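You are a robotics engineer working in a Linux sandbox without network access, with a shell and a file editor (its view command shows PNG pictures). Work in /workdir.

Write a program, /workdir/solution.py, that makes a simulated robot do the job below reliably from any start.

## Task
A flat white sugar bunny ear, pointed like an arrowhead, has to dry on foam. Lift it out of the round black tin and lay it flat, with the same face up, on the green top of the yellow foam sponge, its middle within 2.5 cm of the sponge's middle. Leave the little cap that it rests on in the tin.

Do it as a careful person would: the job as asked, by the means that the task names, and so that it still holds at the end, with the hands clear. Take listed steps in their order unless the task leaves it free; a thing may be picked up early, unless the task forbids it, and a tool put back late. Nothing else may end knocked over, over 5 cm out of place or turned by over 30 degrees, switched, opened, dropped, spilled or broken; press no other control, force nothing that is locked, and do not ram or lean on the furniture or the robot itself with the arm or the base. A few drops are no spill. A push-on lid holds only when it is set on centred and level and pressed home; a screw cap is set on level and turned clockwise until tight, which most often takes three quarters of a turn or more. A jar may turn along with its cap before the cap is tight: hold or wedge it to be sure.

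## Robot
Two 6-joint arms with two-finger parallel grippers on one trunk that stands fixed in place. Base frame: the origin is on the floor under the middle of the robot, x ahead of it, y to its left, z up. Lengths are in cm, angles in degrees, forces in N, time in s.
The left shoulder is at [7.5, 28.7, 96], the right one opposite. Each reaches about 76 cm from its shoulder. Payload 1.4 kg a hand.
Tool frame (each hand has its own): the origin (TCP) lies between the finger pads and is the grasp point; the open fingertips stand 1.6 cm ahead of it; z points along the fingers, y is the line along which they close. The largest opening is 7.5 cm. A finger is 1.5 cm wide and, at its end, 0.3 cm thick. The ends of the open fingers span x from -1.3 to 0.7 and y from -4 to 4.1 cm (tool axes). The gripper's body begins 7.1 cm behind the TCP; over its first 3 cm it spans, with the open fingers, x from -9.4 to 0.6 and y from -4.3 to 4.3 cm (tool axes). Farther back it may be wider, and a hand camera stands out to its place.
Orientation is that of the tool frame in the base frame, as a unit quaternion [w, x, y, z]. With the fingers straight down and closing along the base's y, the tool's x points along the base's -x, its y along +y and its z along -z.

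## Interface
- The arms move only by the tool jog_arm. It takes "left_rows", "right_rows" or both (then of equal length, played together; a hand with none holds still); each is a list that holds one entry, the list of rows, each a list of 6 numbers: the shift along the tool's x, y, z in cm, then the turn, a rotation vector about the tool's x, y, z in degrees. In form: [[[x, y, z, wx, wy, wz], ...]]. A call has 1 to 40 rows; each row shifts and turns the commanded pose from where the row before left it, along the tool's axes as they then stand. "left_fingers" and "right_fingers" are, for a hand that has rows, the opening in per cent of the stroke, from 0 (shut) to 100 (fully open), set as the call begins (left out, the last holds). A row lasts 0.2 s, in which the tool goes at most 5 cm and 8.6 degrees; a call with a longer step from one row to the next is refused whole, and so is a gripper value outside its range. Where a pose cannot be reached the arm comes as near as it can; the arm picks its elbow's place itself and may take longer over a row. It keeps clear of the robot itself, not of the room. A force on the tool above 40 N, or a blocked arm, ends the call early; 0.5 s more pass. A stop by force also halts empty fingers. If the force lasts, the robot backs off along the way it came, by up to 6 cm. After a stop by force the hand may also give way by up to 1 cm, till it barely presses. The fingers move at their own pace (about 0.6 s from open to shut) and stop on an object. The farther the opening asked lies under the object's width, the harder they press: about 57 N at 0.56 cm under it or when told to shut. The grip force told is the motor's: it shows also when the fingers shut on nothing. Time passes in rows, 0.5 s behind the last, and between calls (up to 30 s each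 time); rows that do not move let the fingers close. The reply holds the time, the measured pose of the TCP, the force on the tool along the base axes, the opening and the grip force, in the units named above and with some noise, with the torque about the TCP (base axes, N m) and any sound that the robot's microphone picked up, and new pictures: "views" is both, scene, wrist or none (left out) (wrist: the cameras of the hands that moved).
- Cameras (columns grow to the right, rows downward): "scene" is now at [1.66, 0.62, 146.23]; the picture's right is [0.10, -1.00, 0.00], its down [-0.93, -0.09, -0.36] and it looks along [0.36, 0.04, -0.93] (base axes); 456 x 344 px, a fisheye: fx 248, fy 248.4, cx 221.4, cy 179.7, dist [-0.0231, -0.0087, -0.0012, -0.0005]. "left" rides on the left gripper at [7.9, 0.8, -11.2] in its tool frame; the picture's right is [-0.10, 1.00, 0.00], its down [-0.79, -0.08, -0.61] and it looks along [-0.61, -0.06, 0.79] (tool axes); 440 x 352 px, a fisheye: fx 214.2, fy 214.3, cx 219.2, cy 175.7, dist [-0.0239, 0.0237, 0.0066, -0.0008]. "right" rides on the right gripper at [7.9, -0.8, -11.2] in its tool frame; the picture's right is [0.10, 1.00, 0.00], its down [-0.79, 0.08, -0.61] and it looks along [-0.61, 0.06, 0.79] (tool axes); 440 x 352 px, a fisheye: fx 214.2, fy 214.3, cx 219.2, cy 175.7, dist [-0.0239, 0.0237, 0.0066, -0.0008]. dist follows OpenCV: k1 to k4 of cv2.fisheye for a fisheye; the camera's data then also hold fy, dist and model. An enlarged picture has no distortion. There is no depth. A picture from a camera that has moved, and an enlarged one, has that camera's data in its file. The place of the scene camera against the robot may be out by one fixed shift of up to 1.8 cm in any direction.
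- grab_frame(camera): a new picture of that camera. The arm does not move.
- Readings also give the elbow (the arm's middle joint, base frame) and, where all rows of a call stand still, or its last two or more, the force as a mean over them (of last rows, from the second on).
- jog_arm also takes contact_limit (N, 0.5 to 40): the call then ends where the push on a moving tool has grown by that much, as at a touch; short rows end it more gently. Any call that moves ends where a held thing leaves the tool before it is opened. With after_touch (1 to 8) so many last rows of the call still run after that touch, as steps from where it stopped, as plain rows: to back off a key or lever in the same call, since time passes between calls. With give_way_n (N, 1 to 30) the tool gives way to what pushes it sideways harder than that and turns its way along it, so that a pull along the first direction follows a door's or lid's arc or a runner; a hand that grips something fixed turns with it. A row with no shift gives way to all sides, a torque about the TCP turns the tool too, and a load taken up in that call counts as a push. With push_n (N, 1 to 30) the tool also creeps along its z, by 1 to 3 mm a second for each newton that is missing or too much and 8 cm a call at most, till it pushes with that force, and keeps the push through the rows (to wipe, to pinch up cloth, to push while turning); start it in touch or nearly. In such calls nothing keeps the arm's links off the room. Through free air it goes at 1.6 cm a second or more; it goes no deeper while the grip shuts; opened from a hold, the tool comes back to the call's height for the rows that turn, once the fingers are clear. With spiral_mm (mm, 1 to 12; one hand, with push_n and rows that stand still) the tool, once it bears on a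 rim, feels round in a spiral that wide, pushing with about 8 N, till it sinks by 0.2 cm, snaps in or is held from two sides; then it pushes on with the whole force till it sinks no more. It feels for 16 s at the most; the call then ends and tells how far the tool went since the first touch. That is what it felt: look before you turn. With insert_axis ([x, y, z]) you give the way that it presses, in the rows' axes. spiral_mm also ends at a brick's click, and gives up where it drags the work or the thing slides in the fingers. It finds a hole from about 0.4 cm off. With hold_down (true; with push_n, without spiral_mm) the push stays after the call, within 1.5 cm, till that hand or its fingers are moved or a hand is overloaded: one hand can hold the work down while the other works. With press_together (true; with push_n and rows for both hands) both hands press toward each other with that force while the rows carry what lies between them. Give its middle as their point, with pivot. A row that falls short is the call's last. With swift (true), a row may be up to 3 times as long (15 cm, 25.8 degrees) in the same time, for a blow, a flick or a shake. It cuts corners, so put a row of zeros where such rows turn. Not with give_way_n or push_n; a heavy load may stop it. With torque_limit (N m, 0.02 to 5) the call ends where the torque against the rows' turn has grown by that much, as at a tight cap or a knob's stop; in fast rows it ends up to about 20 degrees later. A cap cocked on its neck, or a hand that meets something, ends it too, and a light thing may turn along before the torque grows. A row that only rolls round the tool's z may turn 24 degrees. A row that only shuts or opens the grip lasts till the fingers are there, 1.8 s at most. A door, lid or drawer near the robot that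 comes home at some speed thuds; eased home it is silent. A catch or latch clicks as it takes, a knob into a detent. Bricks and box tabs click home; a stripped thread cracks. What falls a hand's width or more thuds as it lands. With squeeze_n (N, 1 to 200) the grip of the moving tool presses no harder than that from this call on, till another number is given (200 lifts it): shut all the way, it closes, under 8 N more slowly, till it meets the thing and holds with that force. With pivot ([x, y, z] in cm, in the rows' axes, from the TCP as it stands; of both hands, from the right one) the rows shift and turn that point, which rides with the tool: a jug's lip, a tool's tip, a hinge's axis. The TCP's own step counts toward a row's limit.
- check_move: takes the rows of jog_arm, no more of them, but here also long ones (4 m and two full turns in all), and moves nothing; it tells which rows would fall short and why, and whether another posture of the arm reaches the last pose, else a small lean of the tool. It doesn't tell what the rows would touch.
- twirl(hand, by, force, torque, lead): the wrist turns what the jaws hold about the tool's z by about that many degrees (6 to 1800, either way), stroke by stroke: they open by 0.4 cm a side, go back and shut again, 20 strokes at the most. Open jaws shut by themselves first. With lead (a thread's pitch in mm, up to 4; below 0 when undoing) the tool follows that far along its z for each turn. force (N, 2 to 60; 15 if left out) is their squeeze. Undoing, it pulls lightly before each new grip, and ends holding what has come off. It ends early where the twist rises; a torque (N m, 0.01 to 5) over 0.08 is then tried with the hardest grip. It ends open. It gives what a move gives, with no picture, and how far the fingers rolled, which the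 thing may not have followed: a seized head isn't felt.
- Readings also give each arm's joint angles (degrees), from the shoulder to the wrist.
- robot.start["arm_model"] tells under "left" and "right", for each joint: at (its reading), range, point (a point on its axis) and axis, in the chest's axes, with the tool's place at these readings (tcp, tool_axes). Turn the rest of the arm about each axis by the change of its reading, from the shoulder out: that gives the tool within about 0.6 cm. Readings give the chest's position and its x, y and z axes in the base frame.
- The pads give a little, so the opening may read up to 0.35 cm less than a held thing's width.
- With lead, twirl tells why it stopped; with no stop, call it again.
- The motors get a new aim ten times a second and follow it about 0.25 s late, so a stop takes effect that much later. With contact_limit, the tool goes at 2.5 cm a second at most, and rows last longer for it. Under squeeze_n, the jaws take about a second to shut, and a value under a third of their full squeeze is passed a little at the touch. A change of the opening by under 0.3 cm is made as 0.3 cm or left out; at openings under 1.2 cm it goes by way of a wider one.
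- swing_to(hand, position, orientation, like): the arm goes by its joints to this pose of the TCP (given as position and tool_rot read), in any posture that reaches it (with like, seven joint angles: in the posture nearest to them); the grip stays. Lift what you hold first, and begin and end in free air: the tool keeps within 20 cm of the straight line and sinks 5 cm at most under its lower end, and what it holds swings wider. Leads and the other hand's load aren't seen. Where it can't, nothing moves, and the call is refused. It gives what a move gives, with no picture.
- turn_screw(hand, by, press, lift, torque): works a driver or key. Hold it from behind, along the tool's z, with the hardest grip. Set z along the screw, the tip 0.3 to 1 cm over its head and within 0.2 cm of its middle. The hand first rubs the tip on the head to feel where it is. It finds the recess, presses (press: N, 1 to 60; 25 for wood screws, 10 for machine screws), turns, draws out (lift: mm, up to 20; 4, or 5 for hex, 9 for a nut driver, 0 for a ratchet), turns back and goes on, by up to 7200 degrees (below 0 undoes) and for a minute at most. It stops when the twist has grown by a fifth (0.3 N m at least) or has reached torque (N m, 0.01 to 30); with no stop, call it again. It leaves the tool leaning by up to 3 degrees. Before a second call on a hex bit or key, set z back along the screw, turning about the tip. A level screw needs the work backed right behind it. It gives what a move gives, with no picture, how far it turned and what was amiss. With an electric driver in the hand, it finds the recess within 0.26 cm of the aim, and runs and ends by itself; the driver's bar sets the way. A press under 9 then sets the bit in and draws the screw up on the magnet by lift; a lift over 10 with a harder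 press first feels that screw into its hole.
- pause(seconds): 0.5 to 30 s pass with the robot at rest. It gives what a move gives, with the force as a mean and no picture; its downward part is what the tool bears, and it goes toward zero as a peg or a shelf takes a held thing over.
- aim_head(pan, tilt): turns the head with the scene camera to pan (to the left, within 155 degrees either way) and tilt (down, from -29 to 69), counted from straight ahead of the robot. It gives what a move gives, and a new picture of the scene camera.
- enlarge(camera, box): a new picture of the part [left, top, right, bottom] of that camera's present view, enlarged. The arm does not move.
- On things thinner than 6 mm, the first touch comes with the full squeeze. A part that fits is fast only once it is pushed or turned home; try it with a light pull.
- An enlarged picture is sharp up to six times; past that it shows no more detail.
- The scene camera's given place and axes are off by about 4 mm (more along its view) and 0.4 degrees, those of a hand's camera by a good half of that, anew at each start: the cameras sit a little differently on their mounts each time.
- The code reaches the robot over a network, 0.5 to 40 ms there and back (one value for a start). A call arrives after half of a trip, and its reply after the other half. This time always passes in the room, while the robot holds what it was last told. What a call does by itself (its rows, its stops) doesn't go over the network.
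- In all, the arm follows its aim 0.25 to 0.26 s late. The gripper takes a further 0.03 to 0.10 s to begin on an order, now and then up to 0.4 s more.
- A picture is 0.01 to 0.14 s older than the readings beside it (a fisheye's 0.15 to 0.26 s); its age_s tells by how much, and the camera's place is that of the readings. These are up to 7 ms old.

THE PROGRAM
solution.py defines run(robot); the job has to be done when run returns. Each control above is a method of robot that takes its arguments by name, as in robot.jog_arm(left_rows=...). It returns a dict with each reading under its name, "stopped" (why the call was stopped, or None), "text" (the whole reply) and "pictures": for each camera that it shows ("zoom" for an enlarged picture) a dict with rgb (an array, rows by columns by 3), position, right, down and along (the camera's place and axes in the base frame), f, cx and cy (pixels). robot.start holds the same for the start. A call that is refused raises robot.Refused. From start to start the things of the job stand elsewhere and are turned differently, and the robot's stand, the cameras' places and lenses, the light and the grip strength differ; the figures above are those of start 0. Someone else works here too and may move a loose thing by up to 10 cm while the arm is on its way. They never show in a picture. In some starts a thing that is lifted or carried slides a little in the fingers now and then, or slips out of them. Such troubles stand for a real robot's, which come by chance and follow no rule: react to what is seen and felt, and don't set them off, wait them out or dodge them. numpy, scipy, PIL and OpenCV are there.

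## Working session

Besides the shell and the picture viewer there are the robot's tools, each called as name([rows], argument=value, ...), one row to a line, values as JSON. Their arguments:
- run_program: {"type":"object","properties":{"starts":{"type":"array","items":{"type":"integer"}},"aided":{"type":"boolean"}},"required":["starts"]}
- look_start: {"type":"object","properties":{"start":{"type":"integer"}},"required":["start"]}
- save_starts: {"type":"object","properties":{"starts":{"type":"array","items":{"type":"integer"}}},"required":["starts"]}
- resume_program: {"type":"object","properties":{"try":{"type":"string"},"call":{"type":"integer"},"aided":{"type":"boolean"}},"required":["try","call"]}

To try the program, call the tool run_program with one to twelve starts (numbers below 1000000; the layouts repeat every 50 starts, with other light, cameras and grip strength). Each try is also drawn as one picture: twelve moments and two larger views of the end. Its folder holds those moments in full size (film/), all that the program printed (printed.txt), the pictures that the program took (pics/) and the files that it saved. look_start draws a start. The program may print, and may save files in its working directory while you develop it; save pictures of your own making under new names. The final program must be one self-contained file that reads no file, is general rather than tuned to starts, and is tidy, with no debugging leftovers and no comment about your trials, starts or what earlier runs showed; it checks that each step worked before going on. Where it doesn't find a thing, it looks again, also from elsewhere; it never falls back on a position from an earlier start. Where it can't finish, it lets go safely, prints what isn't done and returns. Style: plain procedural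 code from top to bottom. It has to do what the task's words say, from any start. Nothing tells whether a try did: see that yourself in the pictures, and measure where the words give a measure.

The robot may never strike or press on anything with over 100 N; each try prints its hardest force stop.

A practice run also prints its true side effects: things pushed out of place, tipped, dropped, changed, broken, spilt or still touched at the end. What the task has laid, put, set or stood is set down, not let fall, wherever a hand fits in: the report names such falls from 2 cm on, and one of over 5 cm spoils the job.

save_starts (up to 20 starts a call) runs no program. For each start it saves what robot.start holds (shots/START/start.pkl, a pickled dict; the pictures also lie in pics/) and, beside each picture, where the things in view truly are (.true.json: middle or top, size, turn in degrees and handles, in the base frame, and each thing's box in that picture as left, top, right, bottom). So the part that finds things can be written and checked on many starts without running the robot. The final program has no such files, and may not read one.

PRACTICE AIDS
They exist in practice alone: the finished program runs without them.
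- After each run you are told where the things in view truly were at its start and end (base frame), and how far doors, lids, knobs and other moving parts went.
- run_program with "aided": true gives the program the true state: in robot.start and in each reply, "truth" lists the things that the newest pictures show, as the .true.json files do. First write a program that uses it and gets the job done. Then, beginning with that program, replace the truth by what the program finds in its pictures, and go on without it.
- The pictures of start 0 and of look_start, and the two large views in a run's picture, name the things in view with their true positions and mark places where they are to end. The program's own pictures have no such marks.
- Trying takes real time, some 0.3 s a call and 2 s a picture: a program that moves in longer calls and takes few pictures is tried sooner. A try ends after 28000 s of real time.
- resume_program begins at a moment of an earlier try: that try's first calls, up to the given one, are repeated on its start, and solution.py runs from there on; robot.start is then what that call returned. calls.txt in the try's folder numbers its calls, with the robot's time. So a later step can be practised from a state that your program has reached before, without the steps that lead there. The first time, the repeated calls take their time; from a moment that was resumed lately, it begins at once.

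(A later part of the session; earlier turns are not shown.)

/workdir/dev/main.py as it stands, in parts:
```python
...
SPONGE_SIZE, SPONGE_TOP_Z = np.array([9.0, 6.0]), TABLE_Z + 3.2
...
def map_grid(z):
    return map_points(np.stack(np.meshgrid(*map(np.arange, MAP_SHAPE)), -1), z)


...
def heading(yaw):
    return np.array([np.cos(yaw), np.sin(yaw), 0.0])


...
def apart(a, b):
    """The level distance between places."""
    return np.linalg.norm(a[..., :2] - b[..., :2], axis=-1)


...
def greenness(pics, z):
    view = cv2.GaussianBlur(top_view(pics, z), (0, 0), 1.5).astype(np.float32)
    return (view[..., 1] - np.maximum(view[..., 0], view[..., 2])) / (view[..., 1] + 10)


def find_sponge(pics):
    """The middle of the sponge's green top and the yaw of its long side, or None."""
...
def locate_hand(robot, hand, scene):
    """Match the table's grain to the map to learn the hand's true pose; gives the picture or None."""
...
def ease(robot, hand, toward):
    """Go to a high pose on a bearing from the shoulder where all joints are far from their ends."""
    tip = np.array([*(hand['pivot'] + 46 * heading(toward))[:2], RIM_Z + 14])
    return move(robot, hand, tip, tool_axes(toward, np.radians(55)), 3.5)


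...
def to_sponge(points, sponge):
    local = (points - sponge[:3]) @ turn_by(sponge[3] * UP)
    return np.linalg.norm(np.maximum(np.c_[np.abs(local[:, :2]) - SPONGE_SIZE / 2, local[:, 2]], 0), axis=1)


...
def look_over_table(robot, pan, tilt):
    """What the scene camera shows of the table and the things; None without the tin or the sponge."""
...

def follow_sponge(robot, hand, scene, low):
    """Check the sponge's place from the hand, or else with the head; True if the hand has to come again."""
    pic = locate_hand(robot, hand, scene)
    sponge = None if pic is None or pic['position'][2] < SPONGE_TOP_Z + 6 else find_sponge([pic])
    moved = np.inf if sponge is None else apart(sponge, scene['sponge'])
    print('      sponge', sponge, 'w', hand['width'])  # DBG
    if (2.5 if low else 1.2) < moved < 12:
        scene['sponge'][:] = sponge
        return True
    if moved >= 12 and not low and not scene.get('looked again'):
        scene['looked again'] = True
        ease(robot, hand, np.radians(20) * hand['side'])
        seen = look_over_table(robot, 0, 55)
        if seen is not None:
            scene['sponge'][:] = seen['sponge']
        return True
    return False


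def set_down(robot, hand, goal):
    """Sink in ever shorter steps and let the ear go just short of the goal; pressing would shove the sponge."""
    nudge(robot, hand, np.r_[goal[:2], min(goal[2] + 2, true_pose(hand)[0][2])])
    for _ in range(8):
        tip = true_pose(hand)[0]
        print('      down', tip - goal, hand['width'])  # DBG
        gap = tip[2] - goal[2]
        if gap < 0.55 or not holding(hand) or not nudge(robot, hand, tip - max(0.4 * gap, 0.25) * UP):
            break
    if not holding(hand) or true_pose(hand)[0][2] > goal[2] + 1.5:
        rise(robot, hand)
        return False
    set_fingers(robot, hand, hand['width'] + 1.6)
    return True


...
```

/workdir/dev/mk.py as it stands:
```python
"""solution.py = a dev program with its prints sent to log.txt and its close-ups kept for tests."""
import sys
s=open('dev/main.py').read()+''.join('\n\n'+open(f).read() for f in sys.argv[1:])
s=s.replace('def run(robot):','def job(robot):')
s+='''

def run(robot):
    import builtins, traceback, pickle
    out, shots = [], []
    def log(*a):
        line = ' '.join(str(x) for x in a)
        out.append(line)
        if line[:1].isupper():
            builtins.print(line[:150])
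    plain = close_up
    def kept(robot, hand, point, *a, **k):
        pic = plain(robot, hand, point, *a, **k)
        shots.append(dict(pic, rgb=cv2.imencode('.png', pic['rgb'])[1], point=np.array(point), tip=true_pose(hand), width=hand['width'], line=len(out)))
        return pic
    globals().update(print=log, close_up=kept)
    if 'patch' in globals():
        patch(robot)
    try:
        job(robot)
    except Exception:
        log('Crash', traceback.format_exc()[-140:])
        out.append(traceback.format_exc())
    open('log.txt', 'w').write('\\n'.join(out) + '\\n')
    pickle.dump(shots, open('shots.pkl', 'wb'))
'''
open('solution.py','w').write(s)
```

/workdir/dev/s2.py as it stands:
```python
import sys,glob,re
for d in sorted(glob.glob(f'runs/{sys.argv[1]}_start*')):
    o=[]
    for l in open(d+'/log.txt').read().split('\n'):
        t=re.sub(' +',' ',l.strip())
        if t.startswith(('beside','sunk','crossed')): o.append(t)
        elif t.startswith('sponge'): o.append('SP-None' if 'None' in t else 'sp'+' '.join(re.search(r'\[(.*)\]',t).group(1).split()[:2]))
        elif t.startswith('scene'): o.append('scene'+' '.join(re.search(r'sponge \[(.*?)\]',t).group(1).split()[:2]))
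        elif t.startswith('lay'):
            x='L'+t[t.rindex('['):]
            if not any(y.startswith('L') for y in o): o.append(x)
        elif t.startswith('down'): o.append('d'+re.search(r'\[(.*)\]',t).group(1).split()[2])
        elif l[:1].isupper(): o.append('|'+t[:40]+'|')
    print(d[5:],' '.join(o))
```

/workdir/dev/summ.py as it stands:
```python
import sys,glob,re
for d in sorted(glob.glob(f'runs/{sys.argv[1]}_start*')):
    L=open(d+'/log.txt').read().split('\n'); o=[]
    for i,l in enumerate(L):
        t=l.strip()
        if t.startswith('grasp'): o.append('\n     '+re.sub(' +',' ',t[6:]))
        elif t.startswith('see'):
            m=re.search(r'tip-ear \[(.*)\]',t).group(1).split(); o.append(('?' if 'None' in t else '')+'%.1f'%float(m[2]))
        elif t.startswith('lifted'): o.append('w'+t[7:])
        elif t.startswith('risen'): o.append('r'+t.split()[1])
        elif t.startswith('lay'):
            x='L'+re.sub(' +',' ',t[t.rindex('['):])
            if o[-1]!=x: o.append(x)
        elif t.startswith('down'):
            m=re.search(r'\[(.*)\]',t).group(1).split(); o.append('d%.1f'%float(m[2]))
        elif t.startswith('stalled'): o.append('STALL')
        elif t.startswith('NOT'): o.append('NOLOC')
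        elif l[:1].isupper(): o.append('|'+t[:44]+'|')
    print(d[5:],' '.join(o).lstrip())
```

run_program(starts=[1203,1204,1205,1206,1213,1216,1223,1226,1230,1235,1236,1212])

```text
start 1203: the program ran to its end; ended at 70 s after 52 calls; force stops 0; side effects: none; picture: runs/064_start1203/film.png
truly, at the start (base frame, cm): sugar bunny ear middle [51.0, -16.9, 77.7], turned 0.0 degrees; sponge middle [51.3, 2.6, 77.6]; cake tin middle [51.0, -16.9, 79.7], turned -90.0 degrees; ramekin middle [67.5, -14.4, 78.3], turned -90.0 degrees
truly, at the end (base frame, cm): sugar bunny ear middle [51.5, 2.8, 79.4], turned -53.0 degrees; sponge middle [51.3, 2.6, 77.6]; cake tin middle [51.0, -16.9, 79.7], turned -90.0 degrees; lid middle [50.5, -16.9, 76.9], turned -91.0 degrees
truly, parts that move: golden syrup bottle flip lid turns from 0 (shut) to 150 (open) degrees: -0 at the start, -0 to -0 on the way, -0 at the end
Done: the ear lies pink face up on the sponge, 0.4 cm from its middle.

start 1204: the program ran to its end; ended at 68 s after 51 calls; force stops 0; side effects: none; picture: runs/064_start1204/film.png
truly, at the start (base frame, cm): sponge middle [58.5, 0.0, 77.6]; cake tin middle [56.0, -16.9, 79.7], turned -90.0 degrees
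truly, at the end (base frame, cm): sugar bunny ear middle [58.6, 0.0, 79.4], turned -60.0 degrees; sponge middle [58.5, 0.0, 77.6]
truly, parts that move: golden syrup bottle flip lid turns from 0 (shut) to 150 (open) degrees: -0 at the start, -0 to -0 on the way, -0 at the end
Done: the ear lies pink face up on the sponge, 0.3 cm from its middle.

start 1205: the program ran to its end; ended at 68 s after 51 calls; force stops 0; side effects: none; picture: runs/064_start1205/film.png
truly, at the start (base frame, cm): sugar bunny ear middle [55.5, -12.0, 77.7], turned 0.0 degrees; sponge middle [50.3, 22.9, 77.6]; cake tin middle [55.5, -12.0, 79.7], turned -90.0 degrees
truly, at the end (base frame, cm): sugar bunny ear middle [50.1, 23.2, 79.4], turned -33.0 degrees; sponge middle [50.3, 22.9, 77.6]
truly, parts that move: golden syrup bottle flip lid turns from 0 (shut) to 150 (open) degrees: -0 at the start, -0 to -0 on the way, -0 at the end
Done: the ear lies pink face up on the sponge, 0.4 cm from its middle.

start 1206: the program ran to its end; ended at 69 s after 51 calls; force stops 0; side effects: none; picture: runs/064_start1206/film.png
truly, at the start (base frame, cm): sponge middle [57.0, 14.3, 77.6]; cake tin middle [56.0, -14.0, 79.7], turned -90.0 degrees
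truly, at the end (base frame, cm): sugar bunny ear middle [56.8, 14.2, 79.4], turned -46.0 degrees; sponge middle [57.0, 14.3, 77.6]
truly, parts that move: golden syrup bottle flip lid turns from 0 (shut) to 150 (open) degrees: -0 at the start, -0 to -0 on the way, -0 at the end
Done: the ear lies pink face up on the sponge, 0.1 cm from its middle.

start 1213: the program ran to its end; ended at 67 s after 51 calls; force stops 0; side effects: none; picture: runs/064_start1213/film.png
truly, at the start (base frame, cm): sugar bunny ear middle [51.0, -12.5, 77.7], turned 0.0 degrees; sponge middle [53.7, 3.6, 77.6]; cake tin middle [51.0, -12.5, 79.7], turned -90.0 degrees
truly, at the end (base frame, cm): sugar bunny ear middle [53.5, 3.7, 79.4], turned -55.0 degrees; sponge middle [53.7, 3.6, 77.6]
truly, parts that move: golden syrup bottle flip lid turns from 0 (shut) to 150 (open) degrees: -0 at the start, -0 to -0 on the way, -0 at the end
Done: the ear lies pink face up on the sponge, 0.2 cm from its middle.

start 1216: the program ran to its end; ended at 71 s after 52 calls; force stops 0; side effects: none; picture: runs/064_start1216/film.png
truly, at the start (base frame, cm): sugar bunny ear middle [46.0, -15.7, 77.7], turned 0.0 degrees; sponge middle [38.4, 2.1, 77.6]; cake tin middle [46.0, -15.7, 79.7], turned -90.0 degrees; lid middle [46.0, -15.7, 76.9], turned -90.0 degrees; ramekin middle [62.5, -13.2, 78.3], turned -90.0 degrees; golden syrup bottle flip lid middle [73.0, -18.7, 93.1], turned to -0.0 degrees (shut 0.0, open 150.0); golden syrup bottle middle [73.0, -18.7, 84.3], turned -70.0 degrees
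truly, at the end (base frame, cm): sugar bunny ear middle [38.5, 2.4, 79.4], turned -46.0 degrees; sponge middle [38.4, 2.1, 77.6]; cake tin middle [46.0, -15.7, 79.7], turned -90.0 degrees; lid middle [45.4, -15.8, 76.9], turned -92.0 degrees
truly, parts that move: golden syrup bottle flip lid turns from 0 (shut) to 150 (open) degrees: -0 at the start, -0 to -0 on the way, -0 at the end
Done: the ear lies pink face up on the sponge, 0.4 cm from its middle.

start 1223: the program ran to its end; ended at 72 s after 52 calls; force stops 0; side effects: none; picture: runs/064_start1223/film.png
truly, at the start (base frame, cm): sugar bunny ear middle [51.0, -4.1, 77.7], turned 0.0 degrees; sponge middle [58.4, 12.4, 77.6]; cake tin middle [51.0, -4.1, 79.7], turned -90.0 degrees; ramekin middle [67.5, -1.6, 78.3], turned -90.0 degrees
truly, at the end (base frame, cm): sugar bunny ear middle [58.3, 12.3, 79.4], turned 72.0 degrees; sponge middle [58.4, 12.4, 77.6]
truly, parts that move: golden syrup bottle flip lid turns from 0 (shut) to 150 (open) degrees: -0 at the start, -0 to -0 on the way, -0 at the end
Done: the ear lies pink face up on the sponge, 0.2 cm from its middle.

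start 1226: the program ran to its end; ended at 146 s after 112 calls; force stops 0; side effects: none; picture: runs/064_start1226/film.png
truly, at the start (base frame, cm): sponge middle [60.7, 9.9, 77.6]; cake tin middle [56.0, -8.8, 79.7], turned -90.0 degrees
truly, at the end (base frame, cm): sugar bunny ear middle [60.5, 9.6, 79.4], turned -27.0 degrees; sponge middle [60.3, 9.9, 77.6]
truly, parts that move: golden syrup bottle flip lid turns from 0 (shut) to 150 (open) degrees: -0 at the start, -0 to -0 on the way, -0 at the end
The right hand stopped early: stopped in row 5 (right hand): the held thing left the tool; the commanded pose is now the measured one
Done: the ear lies pink face up on the sponge, 0.5 cm from its middle.

start 1230: the program ran to its end; ended at 70 s after 51 calls; force stops 0; side effects: none; picture: runs/064_start1230/film.png
truly, at the start (base frame, cm): sugar bunny ear middle [51.0, -18.6, 77.7], turned 0.0 degrees; sponge middle [57.6, -1.2, 77.6]; cake tin middle [51.0, -18.6, 79.7], turned -90.0 degrees; ramekin middle [67.5, -16.1, 78.3], turned -90.0 degrees
truly, at the end (base frame, cm): sugar bunny ear middle [57.4, -1.2, 79.4], turned -76.0 degrees; sponge middle [57.6, -1.2, 77.6]; cake tin middle [51.0, -18.6, 79.7], turned -90.0 degrees; lid middle [50.5, -18.6, 76.9], turned -91.0 degrees
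truly, parts that move: golden syrup bottle flip lid turns from 0 (shut) to 150 (open) degrees: -0 at the start, -0 to -0 on the way, -0 at the end
Done: the ear lies pink face up on the sponge, 0.0 cm from its middle.

start 1235: the program ran to its end; ended at 67 s after 53 calls; force stops 0; side effects: none; picture: runs/064_start1235/film.png
truly, at the start (base frame, cm): sugar bunny ear middle [42.9, -12.0, 77.7], turned 0.0 degrees; sponge middle [38.0, 22.0, 77.6]; cake tin middle [42.9, -12.0, 79.7], turned -90.0 degrees; lid middle [42.9, -12.0, 76.9], turned -90.0 degrees; tub lid middle [63.4, 11.5, 76.4], turned -90.0 degrees
truly, at the end (base frame, cm): sugar bunny ear middle [37.9, 21.9, 79.4], turned -31.0 degrees; sponge middle [38.0, 22.0, 77.6]; cake tin middle [42.9, -12.0, 79.7], turned -90.0 degrees; lid middle [42.5, -12.1, 76.9], turned -92.0 degrees
truly, parts that move: golden syrup bottle flip lid turns from 0 (shut) to 150 (open) degrees: -0 at the start, -0 to -0 on the way, -0 at the end
Done: the ear lies pink face up on the sponge, 0.1 cm from its middle.

start 1236: the program ran to its end; ended at 66 s after 52 calls; force stops 0; side effects: none; picture: runs/064_start1236/film.png
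truly, at the start (base frame, cm): sugar bunny ear middle [51.0, -7.1, 77.7], turned 0.0 degrees; sponge middle [44.5, 24.9, 77.6]; cake tin middle [51.0, -7.1, 79.7], turned -90.0 degrees; lid middle [51.0, -7.1, 76.9], turned -90.0 degrees
truly, at the end (base frame, cm): sugar bunny ear middle [44.7, 24.9, 79.4], turned 81.0 degrees; sponge middle [44.5, 24.9, 77.6]
truly, parts that move: golden syrup bottle flip lid turns from 0 (shut) to 150 (open) degrees: -0 at the start, -0 to -0 on the way, -0 at the end
Done: the ear lies pink face up on the sponge, 0.3 cm from its middle.

start 1212: the program ran to its end; ended at 72 s after 53 calls; force stops 0; side effects: none; picture: runs/064_start1212/film.png
truly, at the start (base frame, cm): sugar bunny ear middle [50.4, -12.0, 77.7], turned 0.0 degrees; sponge middle [51.9, 22.1, 77.6]; cake tin middle [50.4, -12.0, 79.7], turned -90.0 degrees; lid middle [50.4, -12.0, 76.9], turned -90.0 degrees
truly, at the end (base frame, cm): sugar bunny ear middle [51.7, 22.2, 79.4], turned -34.0 degrees; sponge middle [51.9, 22.1, 77.6]
truly, parts that move: golden syrup bottle flip lid turns from 0 (shut) to 150 (open) degrees: -0 at the start, -0 to -0 on the way, -0 at the end
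Done: the ear lies pink face up on the sponge, 0.2 cm from its middle.
```

```bash
cd /workdir; python dev/s2.py 064; python dev/summ.py 064 | grep -A4 1226; grep -n -B8 -A3 "left the tool" runs/064_start1226/log.txt | cut -c1-220
```

```text
064_start1203 scene49.59 2.66 L[36.84 29. ] beside [-6.53 -4.7 0. ] 2.7 5.7 sp49.36 2.38 sunk [-6.45 -4.36 3.1 ] crossed [-0.06 0.2 3.04] sp49.47 2.5 d2.29 d1.28 d0.93 d0.58 d0.26 scene49.58 2.68 |Done: the ear lies pink face up on the s|
064_start1204 scene59.37 0.74 L[29.92 32. ] beside [-8.25 -0.69 0. ] 3.3 3.2 sp58.98 0.42 sunk [-8.52 -0.68 3.26] crossed [-0.76 -0.19 3.03] sp59.17 0.54 d2.04 d1.62 d0.96 d0.47 scene59.29 0.73 |Done: the ear lies pink face up on the s|
064_start1205 scene50.14 23.38 L[50.42 56. ] beside [ 0.81 -9.7 0. ] 4.7 4.7 sp50.13 22.51 sunk [ 0.48 -10.21 3.26] crossed [-0.23 -0.8 3.08] SP-None d1.99 d1.59 d0.78 d0.41 scene50.12 23.45 |Done: the ear lies pink face up on the s|
064_start1206 scene55.63 13.76 L[41.4 47. ] beside [-0.67 -7.75 0. ] 3.2 7.2 sp55.51 13.39 sunk [-1.28 -8.16 3.16] crossed [-0.3 -0.41 3.07] SP-None d2.11 d1.58 d0.89 d0.53 scene55.8 13.74 |Done: the ear lies pink face up on the s|
064_start1212 scene50.71 22.33 L[49.49 50. ] beside [ 0.35 -8.54 0. ] 3.0 6.4 sp50.61 21.51 sunk [-0.25 -9.09 3.45] crossed [-0.49 -0.79 3.04] SP-None d2.12 d1.56 d0.59 d0.5 scene50.75 22.3 |Done: the ear lies pink face up on the s|
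064_start1213 scene53.03 2.29 L[34.47 26. ] beside [0. 0. 0.] 2.5 2.5 sp53.07 2.1 sunk [-2. -1.52 7.87] crossed [-0.85 -0.56 2.96] sp52.95 2. d2.03 d1.63 d0.94 d0.75 d0.13 scene53.09 2.23 |Done: the ear lies pink face up on the s|
064_start1216 scene39.04 1.91 L[44. 17.] beside [11.92 -1.76 0. ] 4.2 5.7 sp39.16 1.8 sunk [12.21 -1.94 3.05] crossed [-0.04 -0.19 1.89] sp38.83 1.86 d1.75 d1.77 d1.64 d0.87 d0.48 scene39.13 1.94 |Done: the ear lies pink face up on the s|
064_start1223 scene58.65 13.12 L[-17.76 29. ] beside [-7.82 -0.11 0. ] 3.5 4.5 sp58.45 13.22 sunk [-7.77 -0.44 3.06] crossed [ 0.11 -0.18 3.1 ] sp58.65 13.21 d2.3 d1.35 d0.84 d0.58 d0.32 scene58.62 13.09 |Done: the ear lies pink face up on the s|
064_start1226 scene60.44 8.8 L[20.47 56. ] beside [-7.54 -1.07 0. ] 3.6 3.0 sp58.29 8.13 beside [-7.02 -0.23 0. ] 4.3 3.1 sp59.59 8.59 beside [-8.36 -0.71 0. ] 4.3 3.1 SP-None scene60.43 8.76 beside [-7.36 -0.92 0. ] 3.6 2.9 sp58.58 8.14 beside [-7.3 -0.24 0. ] 4.3 3.1 sp59.71 8.58 beside [-6.56 -2.61 0. ] 2.0 3.1 SP-None sunk [-7.44 -3.16 3.34] crossed [-0.87 -0.3 3.06] SP-None |The right hand stopped early: stopped in| d2.5 d2.28 scene60.44 8.74 beside [-5.92 4.31 0. ] 9.6 5.8 sp59.61 9.15 sunk [-5.93 4.46 2.8 ] crossed [0.06 0.46 2.68] sp59.88 9.02 d2.13 d1.57 d0.96 d0.57 d0.16 scene60.05 8.81 |Done: the ear lies pink face up on the s|
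064_start1230 scene57.29 -1.49 L[14.07 32. ] beside [-7.94 -0.42 0. ] 3.3 4.5 sp57.11 -1.61 sunk [-8.06 -0.53 3.18] crossed [-0.7 -0.16 3.1 ] sp57.17 -1.65 d1.93 d1.75 d0.84 d0.43 scene57.24 -1.47 |Done: the ear lies pink face up on the s|
064_start1235 scene37.33 20.85 L[58.37 32. ] beside [ 2.21 -6.81 0. ] 7.3 11.1 sp37.43 20.39 sunk [ 1.97 -7.51 3.31] crossed [-0.21 -0.61 3.05] sp37.02 20.07 d1.97 d1.75 d0.75 d0.37 scene37.43 20.83 |Done: the ear lies pink face up on the s|
064_start1236 scene44.82 23.83 L[-9.04 20. ] beside [ 0.24 -8.84 0. ] 9.8 13.9 sp44.78 23.8 sunk [ 0.28 -9.01 3.02] crossed [-0.26 -0.21 2.07] sp44.71 23.88 d2.05 d1.96 d1.09 d0.66 d0.38 scene44.79 23.85 |Done: the ear lies pink face up on the s|
064_start1226 right 6.79 [ 90. 25. -10.] slack 3.0 0.7 -0.2 -0.6 -0.5 w3.33 r3.33 L[20.47 56. ] L[21.09 50. ] L[20.75 53. ] L[20.44 56. ] L[20.95 50. ] L[20.68 53. ] |The right hand stopped early: stopped in row| d2.5 d2.3 
     left 5.72 [ 0. 35. 0.] slack 2.1 0.8 0.9 0.6 0.2 0.0 -0.1 w2.05 r2.05 L[-21.34 38. ] d2.1 d1.6 d1.0 d0.6 d0.2 |Done: the ear lies pink face up on the spong|
064_start1230 right 1.92 [90. 22.5 0. ] slack 6.4 0.8 -0.0 -0.7 -1.0 w3.42 r3.42 L[14.07 32. ] d1.9 d1.8 d0.8 d0.4 |Done: the ear lies pink face up on the spong|
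064_start1235 right 1.45 [90. 20. 0.] slack 15.0 1.0 0.5 -0.1 -0.6 -0.7 w3.39 r3.39 L[58.37 32. ] d2.0 d1.8 d0.8 d0.4 |Done: the ear lies pink face up on the spong|
064_start1236 left 3.02 [270. 20. 10.] slack 2.5 0.9 0.3 -0.6 -0.7 w3.37 r3.37 L[-9.04 20. ] d2.0 d2.0 d1.1 d0.7 d0.4 |Done: the ear lies pink face up on the spong|
60-      located right 386 [-2.53 -1.04  0.51] [-0.91 -5.17  0.49] tip [51.92  5.36 85.99]
61-      sponge None w 3.3
62-   lay 6.4 [59.71  8.58 79.2 ] [20.68 53.  ]
63-   sunk [-7.44 -3.16  3.34]
64-   crossed [-0.87 -0.3   3.06]
65-      located right 208 [-2.75 -1.25  0.44] [-1.04 -5.22  0.37] tip [58.52  8.02 82.25]
66-      sponge None w 3.3
67-         lead 0.48 1.65
68:The right hand stopped early: stopped in row 5 (right hand): the held thing left the tool; the commanded pose is now the measured one
69:       ['t: 71.4', "right joints allow a turn about the tool's z of: [100.0, -130.0]", 'stopped in row 5 (right hand): the held thing left the tool; the commanded pose is now the measured one'] [38.4, 69.9, 0.0, 42.7,
70-      down [-0.37 -0.15  2.5 ] 2.0
71-         lead 0.0 1.0
72-      down [-0.32  0.02  2.28] 0.0
```

```bash
cd /workdir/runs/064_start1226/pics; ls *right.png; python - <<'E'
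import glob,cv2,numpy as np
f=sorted(glob.glob('*_right.png'))[3:11]
im=[cv2.imread(x) for x in f]
for i,x in zip(im,f): cv2.putText(i,x,(5,20),0,0.6,(0,255,255),2)
while len(im)<8: im.append(im[0]*0)
cv2.imwrite('/workdir/dev/a.png',np.vstack([np.hstack(im[:4]),np.hstack(im[4:])]))
E
```

```text
000_right.png
008_right.png
016_right.png
040_right.png
042_right.png
044_right.png
053_right.png
055_right.png
057_right.png
061_right.png
076_right.png
132_right.png
```

View /workdir/dev/a.png

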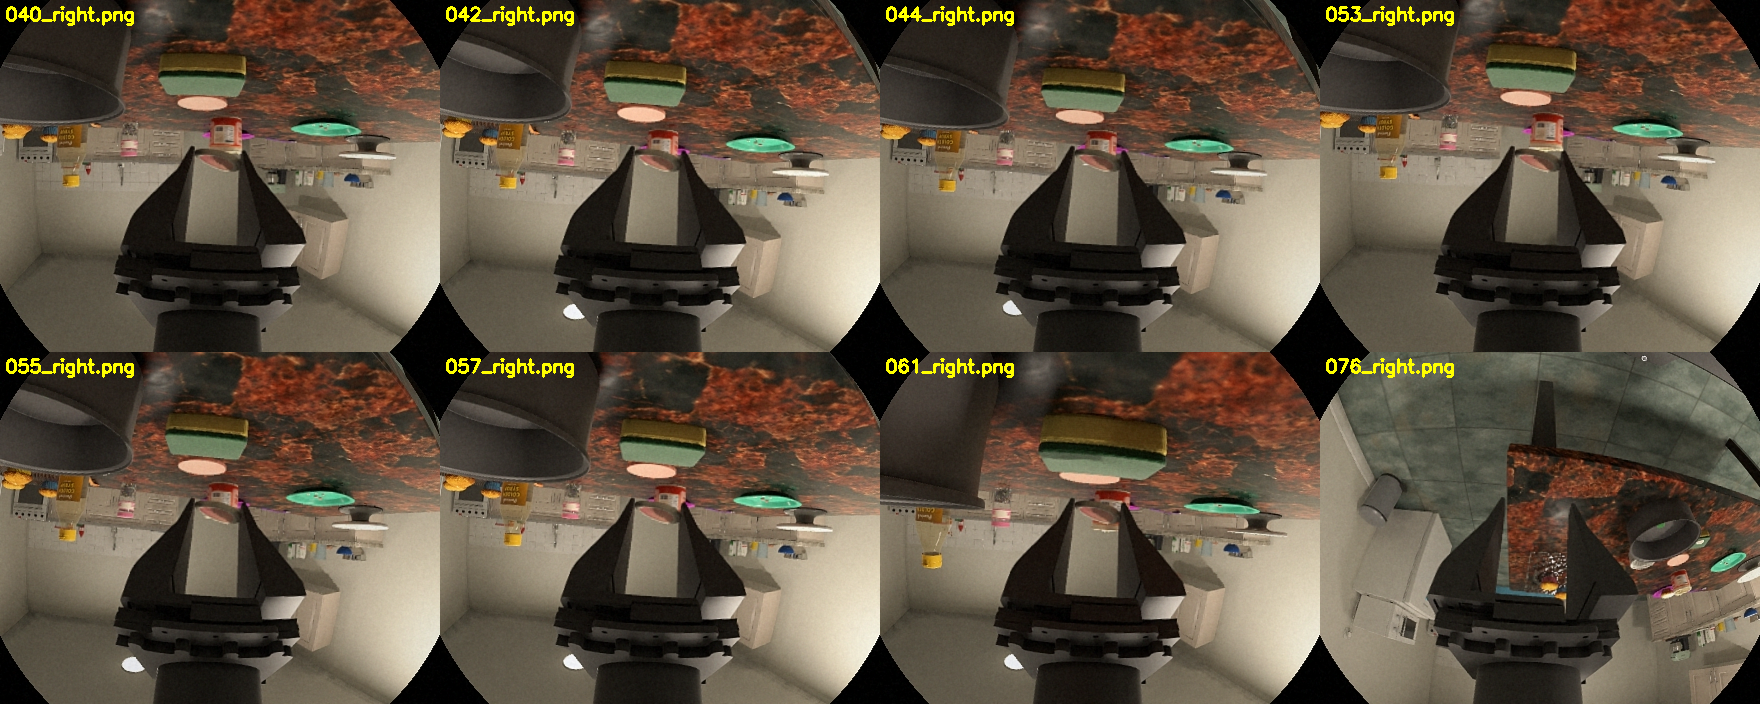

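```bash
cd /workdir; python - <<'E'
s=open('dev/main.py').read()
old=s[s.index("def follow_sponge("):s.index("def set_down(")]
new='''def sponge_shift(pic, sponge):
    """How far a hand's picture shows the sponge from its known place, and where; inf if it does not show it."""
    if pic is None or pic['position'][2] < SPONGE_TOP_Z + 6:
        return np.inf, None
    top = to_sponge(map_grid(SPONGE_TOP_Z).reshape(-1, 3), sponge) < 0.01
    print('      share', np.mean(greenness([pic], SPONGE_TOP_Z).ravel()[top] > 0.12).round(2), find_sponge([pic]))  # DBG
    if np.mean(greenness([pic], SPONGE_TOP_Z).ravel()[top] > 0.12) > 0.8:
        return 0, sponge
    seen = find_sponge([pic])
    return np.inf if seen is None else apart(seen, sponge), seen


def follow_sponge(robot, hand, scene, low):
    """Check the sponge's place from the hand, and in doubt with the head; True if the hand has to come again."""
    moved, sponge = sponge_shift(locate_hand(robot, hand, scene), scene['sponge'])
    print('      sponge', sponge, 'w', hand['width'])  # DBG
    if moved > 1.5 and not low and not scene.get('looked again'):
        scene['looked again'] = True
        ease(robot, hand, np.radians(20) * hand['side'])
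        seen = look_over_table(robot, 0, 55)
        if seen is not None:
            scene['sponge'][:] = seen['sponge']
        return True
    if 2.5 < moved < 12:
        scene['sponge'][:] = sponge
        return True
    return False


'''
s=s.replace(old,new)
open('dev/main.py','w').write(s)
t=open('dev/s2.py').read().replace("('beside','sunk','crossed')","('beside','crossed','share')")
open('dev/s2.py','w').write(t)
E
python dev/mk.py
```

```text
(no output)
```

run_program(starts=[1226,1305,1326,1302,1307,1308,1325,1327,1331,1333,1339,1319])

```text
start 1226: the program ran to its end; ended at 86 s after 61 calls; force stops 0; side effects: none; picture: runs/065_start1226/film.png
truly, at the start (base frame, cm): sponge middle [60.7, 9.9, 77.6]; cake tin middle [56.0, -8.8, 79.7], turned -90.0 degrees
truly, at the end (base frame, cm): sugar bunny ear middle [60.4, 9.6, 79.4], turned -65.0 degrees; sponge middle [60.6, 9.8, 77.6]
truly, parts that move: golden syrup bottle flip lid turns from 0 (shut) to 150 (open) degrees: -0 at the start, -0 to -0 on the way, -0 at the end
Done: the ear lies pink face up on the sponge, 0.2 cm from its middle.

start 1305: the program ran to its end; ended at 70 s after 54 calls; force stops 0; side effects: none; picture: runs/065_start1305/film.png
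truly, at the start (base frame, cm): sugar bunny ear middle [55.5, -12.0, 77.7], turned 0.0 degrees; sponge middle [50.3, 22.9, 77.6]
truly, at the end (base frame, cm): sugar bunny ear middle [50.1, 22.8, 79.4], turned -37.0 degrees; sponge middle [50.3, 22.9, 77.6]
truly, parts that move: golden syrup bottle flip lid turns from 0 (shut) to 150 (open) degrees: -0 at the start, -0 to -0 on the way, -0 at the end
Done: the ear lies pink face up on the sponge, 0.1 cm from its middle.

start 1326: the program ran to its end; ended at 68 s after 51 calls; force stops 0; side effects: none; picture: runs/065_start1326/film.png
truly, at the start (base frame, cm): sponge middle [60.7, 9.9, 77.6]; cake tin middle [56.0, -8.8, 79.7], turned -90.0 degrees
truly, at the end (base frame, cm): sugar bunny ear middle [60.3, 9.7, 79.4], turned -63.0 degrees; sponge middle [60.6, 9.8, 77.6]
truly, parts that move: golden syrup bottle flip lid turns from 0 (shut) to 150 (open) degrees: -0 at the start, -0 to -0 on the way, -0 at the end
Done: the ear lies pink face up on the sponge, 0.1 cm from its middle.

start 1302: the program ran to its end; ended at 65 s after 51 calls; force stops 0; side effects: none; picture: runs/065_start1302/film.png
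truly, at the start (base frame, cm): sugar bunny ear middle [38.6, -7.0, 77.7], turned 0.0 degrees; sponge middle [40.8, 19.5, 77.6]; cake tin middle [38.6, -7.0, 79.7], turned -90.0 degrees; lid middle [38.6, -7.0, 76.9], turned -90.0 degrees; tub lid middle [59.1, 16.5, 76.4], turned -90.0 degrees; ramekin middle [55.1, -4.5, 78.3], turned -90.0 degrees
truly, at the end (base frame, cm): sugar bunny ear middle [41.2, 19.4, 79.4], turned 72.0 degrees; sponge middle [40.8, 19.5, 77.6]
truly, parts that move: golden syrup bottle flip lid turns from 0 (shut) to 150 (open) degrees: -0 at the start, -0 to -0 on the way, -0 at the end
Done: the ear lies pink face up on the sponge, 0.5 cm from its middle.

start 1307: the program ran to its end; ended at 73 s after 56 calls; force stops 0; side effects: none; picture: runs/065_start1307/film.png
truly, at the start (base frame, cm): sugar bunny ear middle [51.0, -12.9, 77.7], turned 0.0 degrees; sponge middle [59.5, 20.4, 77.6]; cake tin middle [51.0, -12.9, 79.7], turned -90.0 degrees; lid middle [51.0, -12.9, 76.9], turned -90.0 degrees
truly, at the end (base frame, cm): sugar bunny ear middle [59.5, 20.3, 79.4], turned 79.0 degrees; sponge middle [59.5, 20.4, 77.6]; cake tin middle [51.0, -12.9, 79.7], turned -90.0 degrees
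truly, parts that move: golden syrup bottle flip lid turns from 0 (shut) to 150 (open) degrees: -0 at the start, -0 to -0 on the way, -0 at the end
Done: the ear lies pink face up on the sponge, 0.2 cm from its middle.

start 1308: the program ran to its end; ended at 75 s after 59 calls; force stops 0; side effects: none; picture: runs/065_start1308/film.png
truly, at the start (base frame, cm): sugar bunny ear middle [51.0, -2.5, 77.7], turned 0.0 degrees; sponge middle [53.5, 23.0, 77.6]; cake tin middle [51.0, -2.5, 79.7], turned -90.0 degrees
truly, at the end (base frame, cm): sugar bunny ear middle [53.5, 22.8, 79.4], turned 83.0 degrees; sponge middle [53.5, 23.0, 77.6]
truly, parts that move: golden syrup bottle flip lid turns from 0 (shut) to 150 (open) degrees: -0 at the start, -0 to -0 on the way, -0 at the end
Done: the ear lies pink face up on the sponge, 0.2 cm from its middle.

start 1325: the program ran to its end; ended at 70 s after 53 calls; force stops 0; side effects: none; picture: runs/065_start1325/film.png
truly, at the start (base frame, cm): sugar bunny ear middle [40.0, -12.0, 77.7], turned 0.0 degrees; sponge middle [35.5, 9.0, 77.6]; cake tin middle [40.0, -12.0, 79.7], turned -90.0 degrees; lid middle [40.0, -12.0, 76.9], turned -90.0 degrees; ramekin middle [56.5, -9.5, 78.3], turned -90.0 degrees; tub lid middle [60.5, 11.5, 76.4], turned -90.0 degrees; golden syrup bottle flip lid middle [67.0, -15.0, 93.1], turned to -0.0 degrees (shut 0.0, open 150.0); golden syrup bottle middle [67.0, -15.0, 84.3], turned -70.0 degrees
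truly, at the end (base frame, cm): sugar bunny ear middle [35.8, 9.4, 79.4], turned -37.0 degrees; sponge middle [35.5, 9.0, 77.6]; cake tin middle [40.0, -12.0, 79.7], turned -90.0 degrees; lid middle [39.6, -12.1, 76.9], turned -92.0 degrees
truly, parts that move: golden syrup bottle flip lid turns from 0 (shut) to 150 (open) degrees: -0 at the start, -0 to -0 on the way, -0 at the end
Done: the ear lies pink face up on the sponge, 0.6 cm from its middle.

start 1327: the program ran to its end; ended at 67 s after 50 calls; force stops 0; side effects: none; picture: runs/065_start1327/film.png
truly, at the start (base frame, cm): sugar bunny ear middle [49.4, -7.0, 77.7], turned 0.0 degrees; sponge middle [49.9, 10.3, 77.6]; cake tin middle [49.4, -7.0, 79.7], turned -90.0 degrees; lid middle [49.4, -7.0, 76.9], turned -90.0 degrees; ramekin middle [65.9, -4.5, 78.3], turned -90.0 degrees; tub lid middle [69.9, 16.5, 76.4], turned -90.0 degrees
truly, at the end (base frame, cm): sugar bunny ear middle [49.8, 10.2, 79.4], turned -45.0 degrees; sponge middle [49.9, 10.3, 77.6]
truly, parts that move: golden syrup bottle flip lid turns from 0 (shut) to 150 (open) degrees: -0 at the start, -0 to -0 on the way, -0 at the end
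Done: the ear lies pink face up on the sponge, 0.1 cm from its middle.

start 1331: the program ran to its end; ended at 71 s after 52 calls; force stops 0; side effects: none; picture: runs/065_start1331/film.png
truly, at the start (base frame, cm): sponge middle [59.8, 14.2, 77.6]; cake tin middle [51.0, -16.4, 79.7], turned -90.0 degrees
truly, at the end (base frame, cm): sugar bunny ear middle [59.6, 14.4, 79.4], turned -48.0 degrees; sponge middle [59.7, 14.1, 77.6]; cake tin middle [51.0, -16.4, 79.7], turned -90.0 degrees
truly, parts that move: golden syrup bottle flip lid turns from 0 (shut) to 150 (open) degrees: -0 at the start, -0 to -0 on the way, -0 at the end
Done: the ear lies pink face up on the sponge, 0.5 cm from its middle.

start 1333: the program ran to its end; ended at 71 s after 53 calls; force stops 0; side effects: none; picture: runs/065_start1333/film.png
truly, at the start (base frame, cm): sugar bunny ear middle [51.0, -3.7, 77.7], turned 0.0 degrees; sponge middle [59.3, 28.2, 77.6]; cake tin middle [51.0, -3.7, 79.7], turned -90.0 degrees
truly, at the end (base frame, cm): sugar bunny ear middle [59.1, 28.0, 79.4], turned 88.0 degrees; sponge middle [59.3, 28.2, 77.6]
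truly, parts that move: golden syrup bottle flip lid turns from 0 (shut) to 150 (open) degrees: -0 at the start, -0 to -0 on the way, -0 at the end
Done: the ear lies pink face up on the sponge, 0.2 cm from its middle.

start 1339: the program ran to its end; ended at 72 s after 52 calls; force stops 0; side effects: none; picture: runs/065_start1339/film.png
truly, at the start (base frame, cm): sugar bunny ear middle [51.0, -21.3, 77.7], turned 0.0 degrees; sponge middle [58.9, 10.7, 77.6]; cake tin middle [51.0, -21.3, 79.7], turned -90.0 degrees; lid middle [51.0, -21.3, 76.9], turned -90.0 degrees
truly, at the end (base frame, cm): sugar bunny ear middle [58.6, 10.7, 79.4], turned -50.0 degrees; sponge middle [58.7, 10.6, 77.6]; cake tin middle [51.0, -21.3, 79.7], turned -90.0 degrees; lid middle [50.6, -21.3, 76.9], turned -91.0 degrees
truly, parts that move: golden syrup bottle flip lid turns from 0 (shut) to 150 (open) degrees: -0 at the start, -0 to -0 on the way, -0 at the end
Done: the ear lies pink face up on the sponge, 0.3 cm from its middle.

start 1319: the program ran to its end; ended at 73 s after 52 calls; force stops 0; side effects: none; picture: runs/065_start1319/film.png
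truly, at the start (base frame, cm): sugar bunny ear middle [51.0, -14.6, 77.7], turned 0.0 degrees; sponge middle [47.9, 21.7, 77.6]; cake tin middle [51.0, -14.6, 79.7], turned -90.0 degrees; lid middle [51.0, -14.6, 76.9], turned -90.0 degrees; ramekin middle [67.5, -12.1, 78.3], turned -90.0 degrees
truly, at the end (base frame, cm): sugar bunny ear middle [47.7, 21.6, 79.4], turned -37.0 degrees; sponge middle [47.9, 21.7, 77.6]; cake tin middle [51.0, -14.6, 79.7], turned -90.0 degrees
truly, parts that move: golden syrup bottle flip lid turns from 0 (shut) to 150 (open) degrees: -0 at the start, -0 to -0 on the way, -0 at the end
Done: the ear lies pink face up on the sponge, 0.2 cm from its middle.
```

```bash
cd /workdir; python dev/s2.py 065 | sed 's/ d[0-9].*//' | cut -c1-420
```

```text
065_start1226 scene60.44 8.78 L[20.46 56. ] beside [-7.54 -1.03 0. ] 3.6 3.0 share 0.49 [58.92 8.31 79.2 1.89] sp58.92 8.31 scene60.43 8.76 beside [-7.42 -0.93 0. ] 3.6 2.9 share 0.54 None SP-None crossed [-0.75 -0.37 3.01] SP-None
065_start1302 scene40.85 18.48 L[-18.31 20. ] beside [ 0.6 -9.38 0. ] 3.7 12.3 share 0.99 [40.81 18.51 79.2 2.23] sp40.85 18.48 crossed [-0.35 0.04 2.42] share 0.84 [40.77 18.69 79.2 2.24] sp40.85 18.48
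065_start1305 scene49.3 23.33 L[50.92 56. ] beside [ 1.62 -7.75 0. ] 4.7 4.7 share 0.89 [49.4 22.51 79.2 1.63] sp49.3 23.33 crossed [-0.35 -0.49 3.03] SP-None
065_start1307 scene58.49 19.19 L[-11.61 32. ] beside [-3.9 -8.05 0. ] 11.1 11.1 share 1.0 [58.31 19.15 79.2 2.36] sp58.49 19.19 crossed [0.02 0.16 2.84] share 0.99 [58.13 19.5 79.2 2.31] sp58.49 19.19
065_start1308 scene52.49 23.59 L[-7.86 20. ] beside [-5.35 -8.62 0. ] 3.8 11.4 share 1.0 [52.38 23.57 79.2 1.28] sp52.49 23.59 crossed [ 0.02 -0.16 2.83] share 1.0 [52.34 23.69 79.2 1.28] sp52.49 23.59
065_start1319 scene46.36 21.36 L[51.85 44. ] beside [-1.11 -7.57 0. ] 8.0 8.0 share 0.92 [46.14 20.87 79.2 2.41] sp46.36 21.36 crossed [-0.19 -0.6 3.19] share 0.87 [46.01 20.84 79.2 2.4 ] sp46.36 21.36
065_start1325 scene36.28 9.05 L[52.2 20. ] beside [10.59 -5.23 0. ] 5.2 7.9 share 1.0 [36.29 8.79 79.2 3.03] sp36.28 9.05 crossed [-0.17 -0.06 1.83] share 0.81 [36.17 8.87 79.2 3.04] sp36.28 9.05
065_start1326 scene60.01 10.44 L[21.81 56. ] beside [-7.1 -2.63 0. ] 2.1 3.1 share 0.7 [59.17 10.16 79.2 1.88] sp59.17 10.16 crossed [-0.84 -0.38 3.11] SP-None
065_start1327 scene48.97 8.72 L[42.02 32. ] beside [0. 0. 0.] 3.5 3.5 share 1.0 [48.88 8.61 79.2 0.51] sp48.97 8.72 crossed [0.06 0.06 3.02] share 0.98 [48.51 8.45 79.2 0.54] sp48.97 8.72
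065_start1331 scene61.13 13.57 L[38.32 53. ] beside [-4.24 -7.62 0. ] 2.9 5.5 share 0.81 [60.6 13. 79.2 2.09] sp61.13 13.57 crossed [-0.47 -0.68 3.17] SP-None
065_start1333 scene60.05 27.51 L[-2.64 26. ] beside [-1.49 -8.65 0. ] 9.4 12.5 share 1.0 [59.92 27.48 79.2 2.05] sp60.05 27.51 crossed [ 0.15 -0.19 2.92] share 0.99 [59.85 27.72 79.2 2.06] sp60.05 27.51
065_start1339 scene58.93 11.67 L[38.21 44. ] beside [-1.9 -7.52 0. ] 4.2 8.0 share 0.94 [59. 11.2 79.2 0.06] sp58.93 11.67 crossed [-0.48 -0.69 3.06] share 0.92 [58.73 11.26 79.2 0.04] sp58.93 11.67
```

```bash
cd /workdir; python - <<'E'
s=open('dev/main.py').read()
old=s[s.index("def follow_sponge("):s.index("def set_down(")]
new='''def follow_sponge(robot, hand, scene, low):
    """Check the sponge's place from the hand, and in doubt with the head; True if the hand has to come again."""
    moved, sponge = sponge_shift(locate_hand(robot, hand, scene), scene['sponge'])
    print('      sponge', sponge, 'w', hand['width'])  # DBG
    if moved < 2:
        return False
    if not low and not scene.get('looked again'):
        scene['looked again'] = True
        ease(robot, hand, np.radians(20) * hand['side'])
        seen = look_over_table(robot, 0, 55)
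        if seen is not None:
            scene['sponge'][:] = seen['sponge']
        return True
    if moved < 12:
        scene['sponge'][:] = sponge
    return moved < 12


'''
s=s.replace(old,new)
open('dev/main.py','w').write(s)
E
cat > dev/p_moved2.py <<'E'
def patch(robot):
    plain, flags = survey, {'first': True}
    rng = np.random.default_rng(int(robot.start['pictures']['scene']['rgb'].sum() % 9973))
    def my_survey(robot, hands):
        scene = plain(robot, hands)
        if flags['first']:
            flags['first'] = False
            d = heading(rng.uniform(0, 6.28)) * rng.uniform(1.5, 10)
            scene['sponge'][:3] += d
            print('Sponge off by', d)
        return scene
    globals().update(survey=my_survey)
E
python dev/mk.py dev/p_moved2.py
```

```text
(no output)
```

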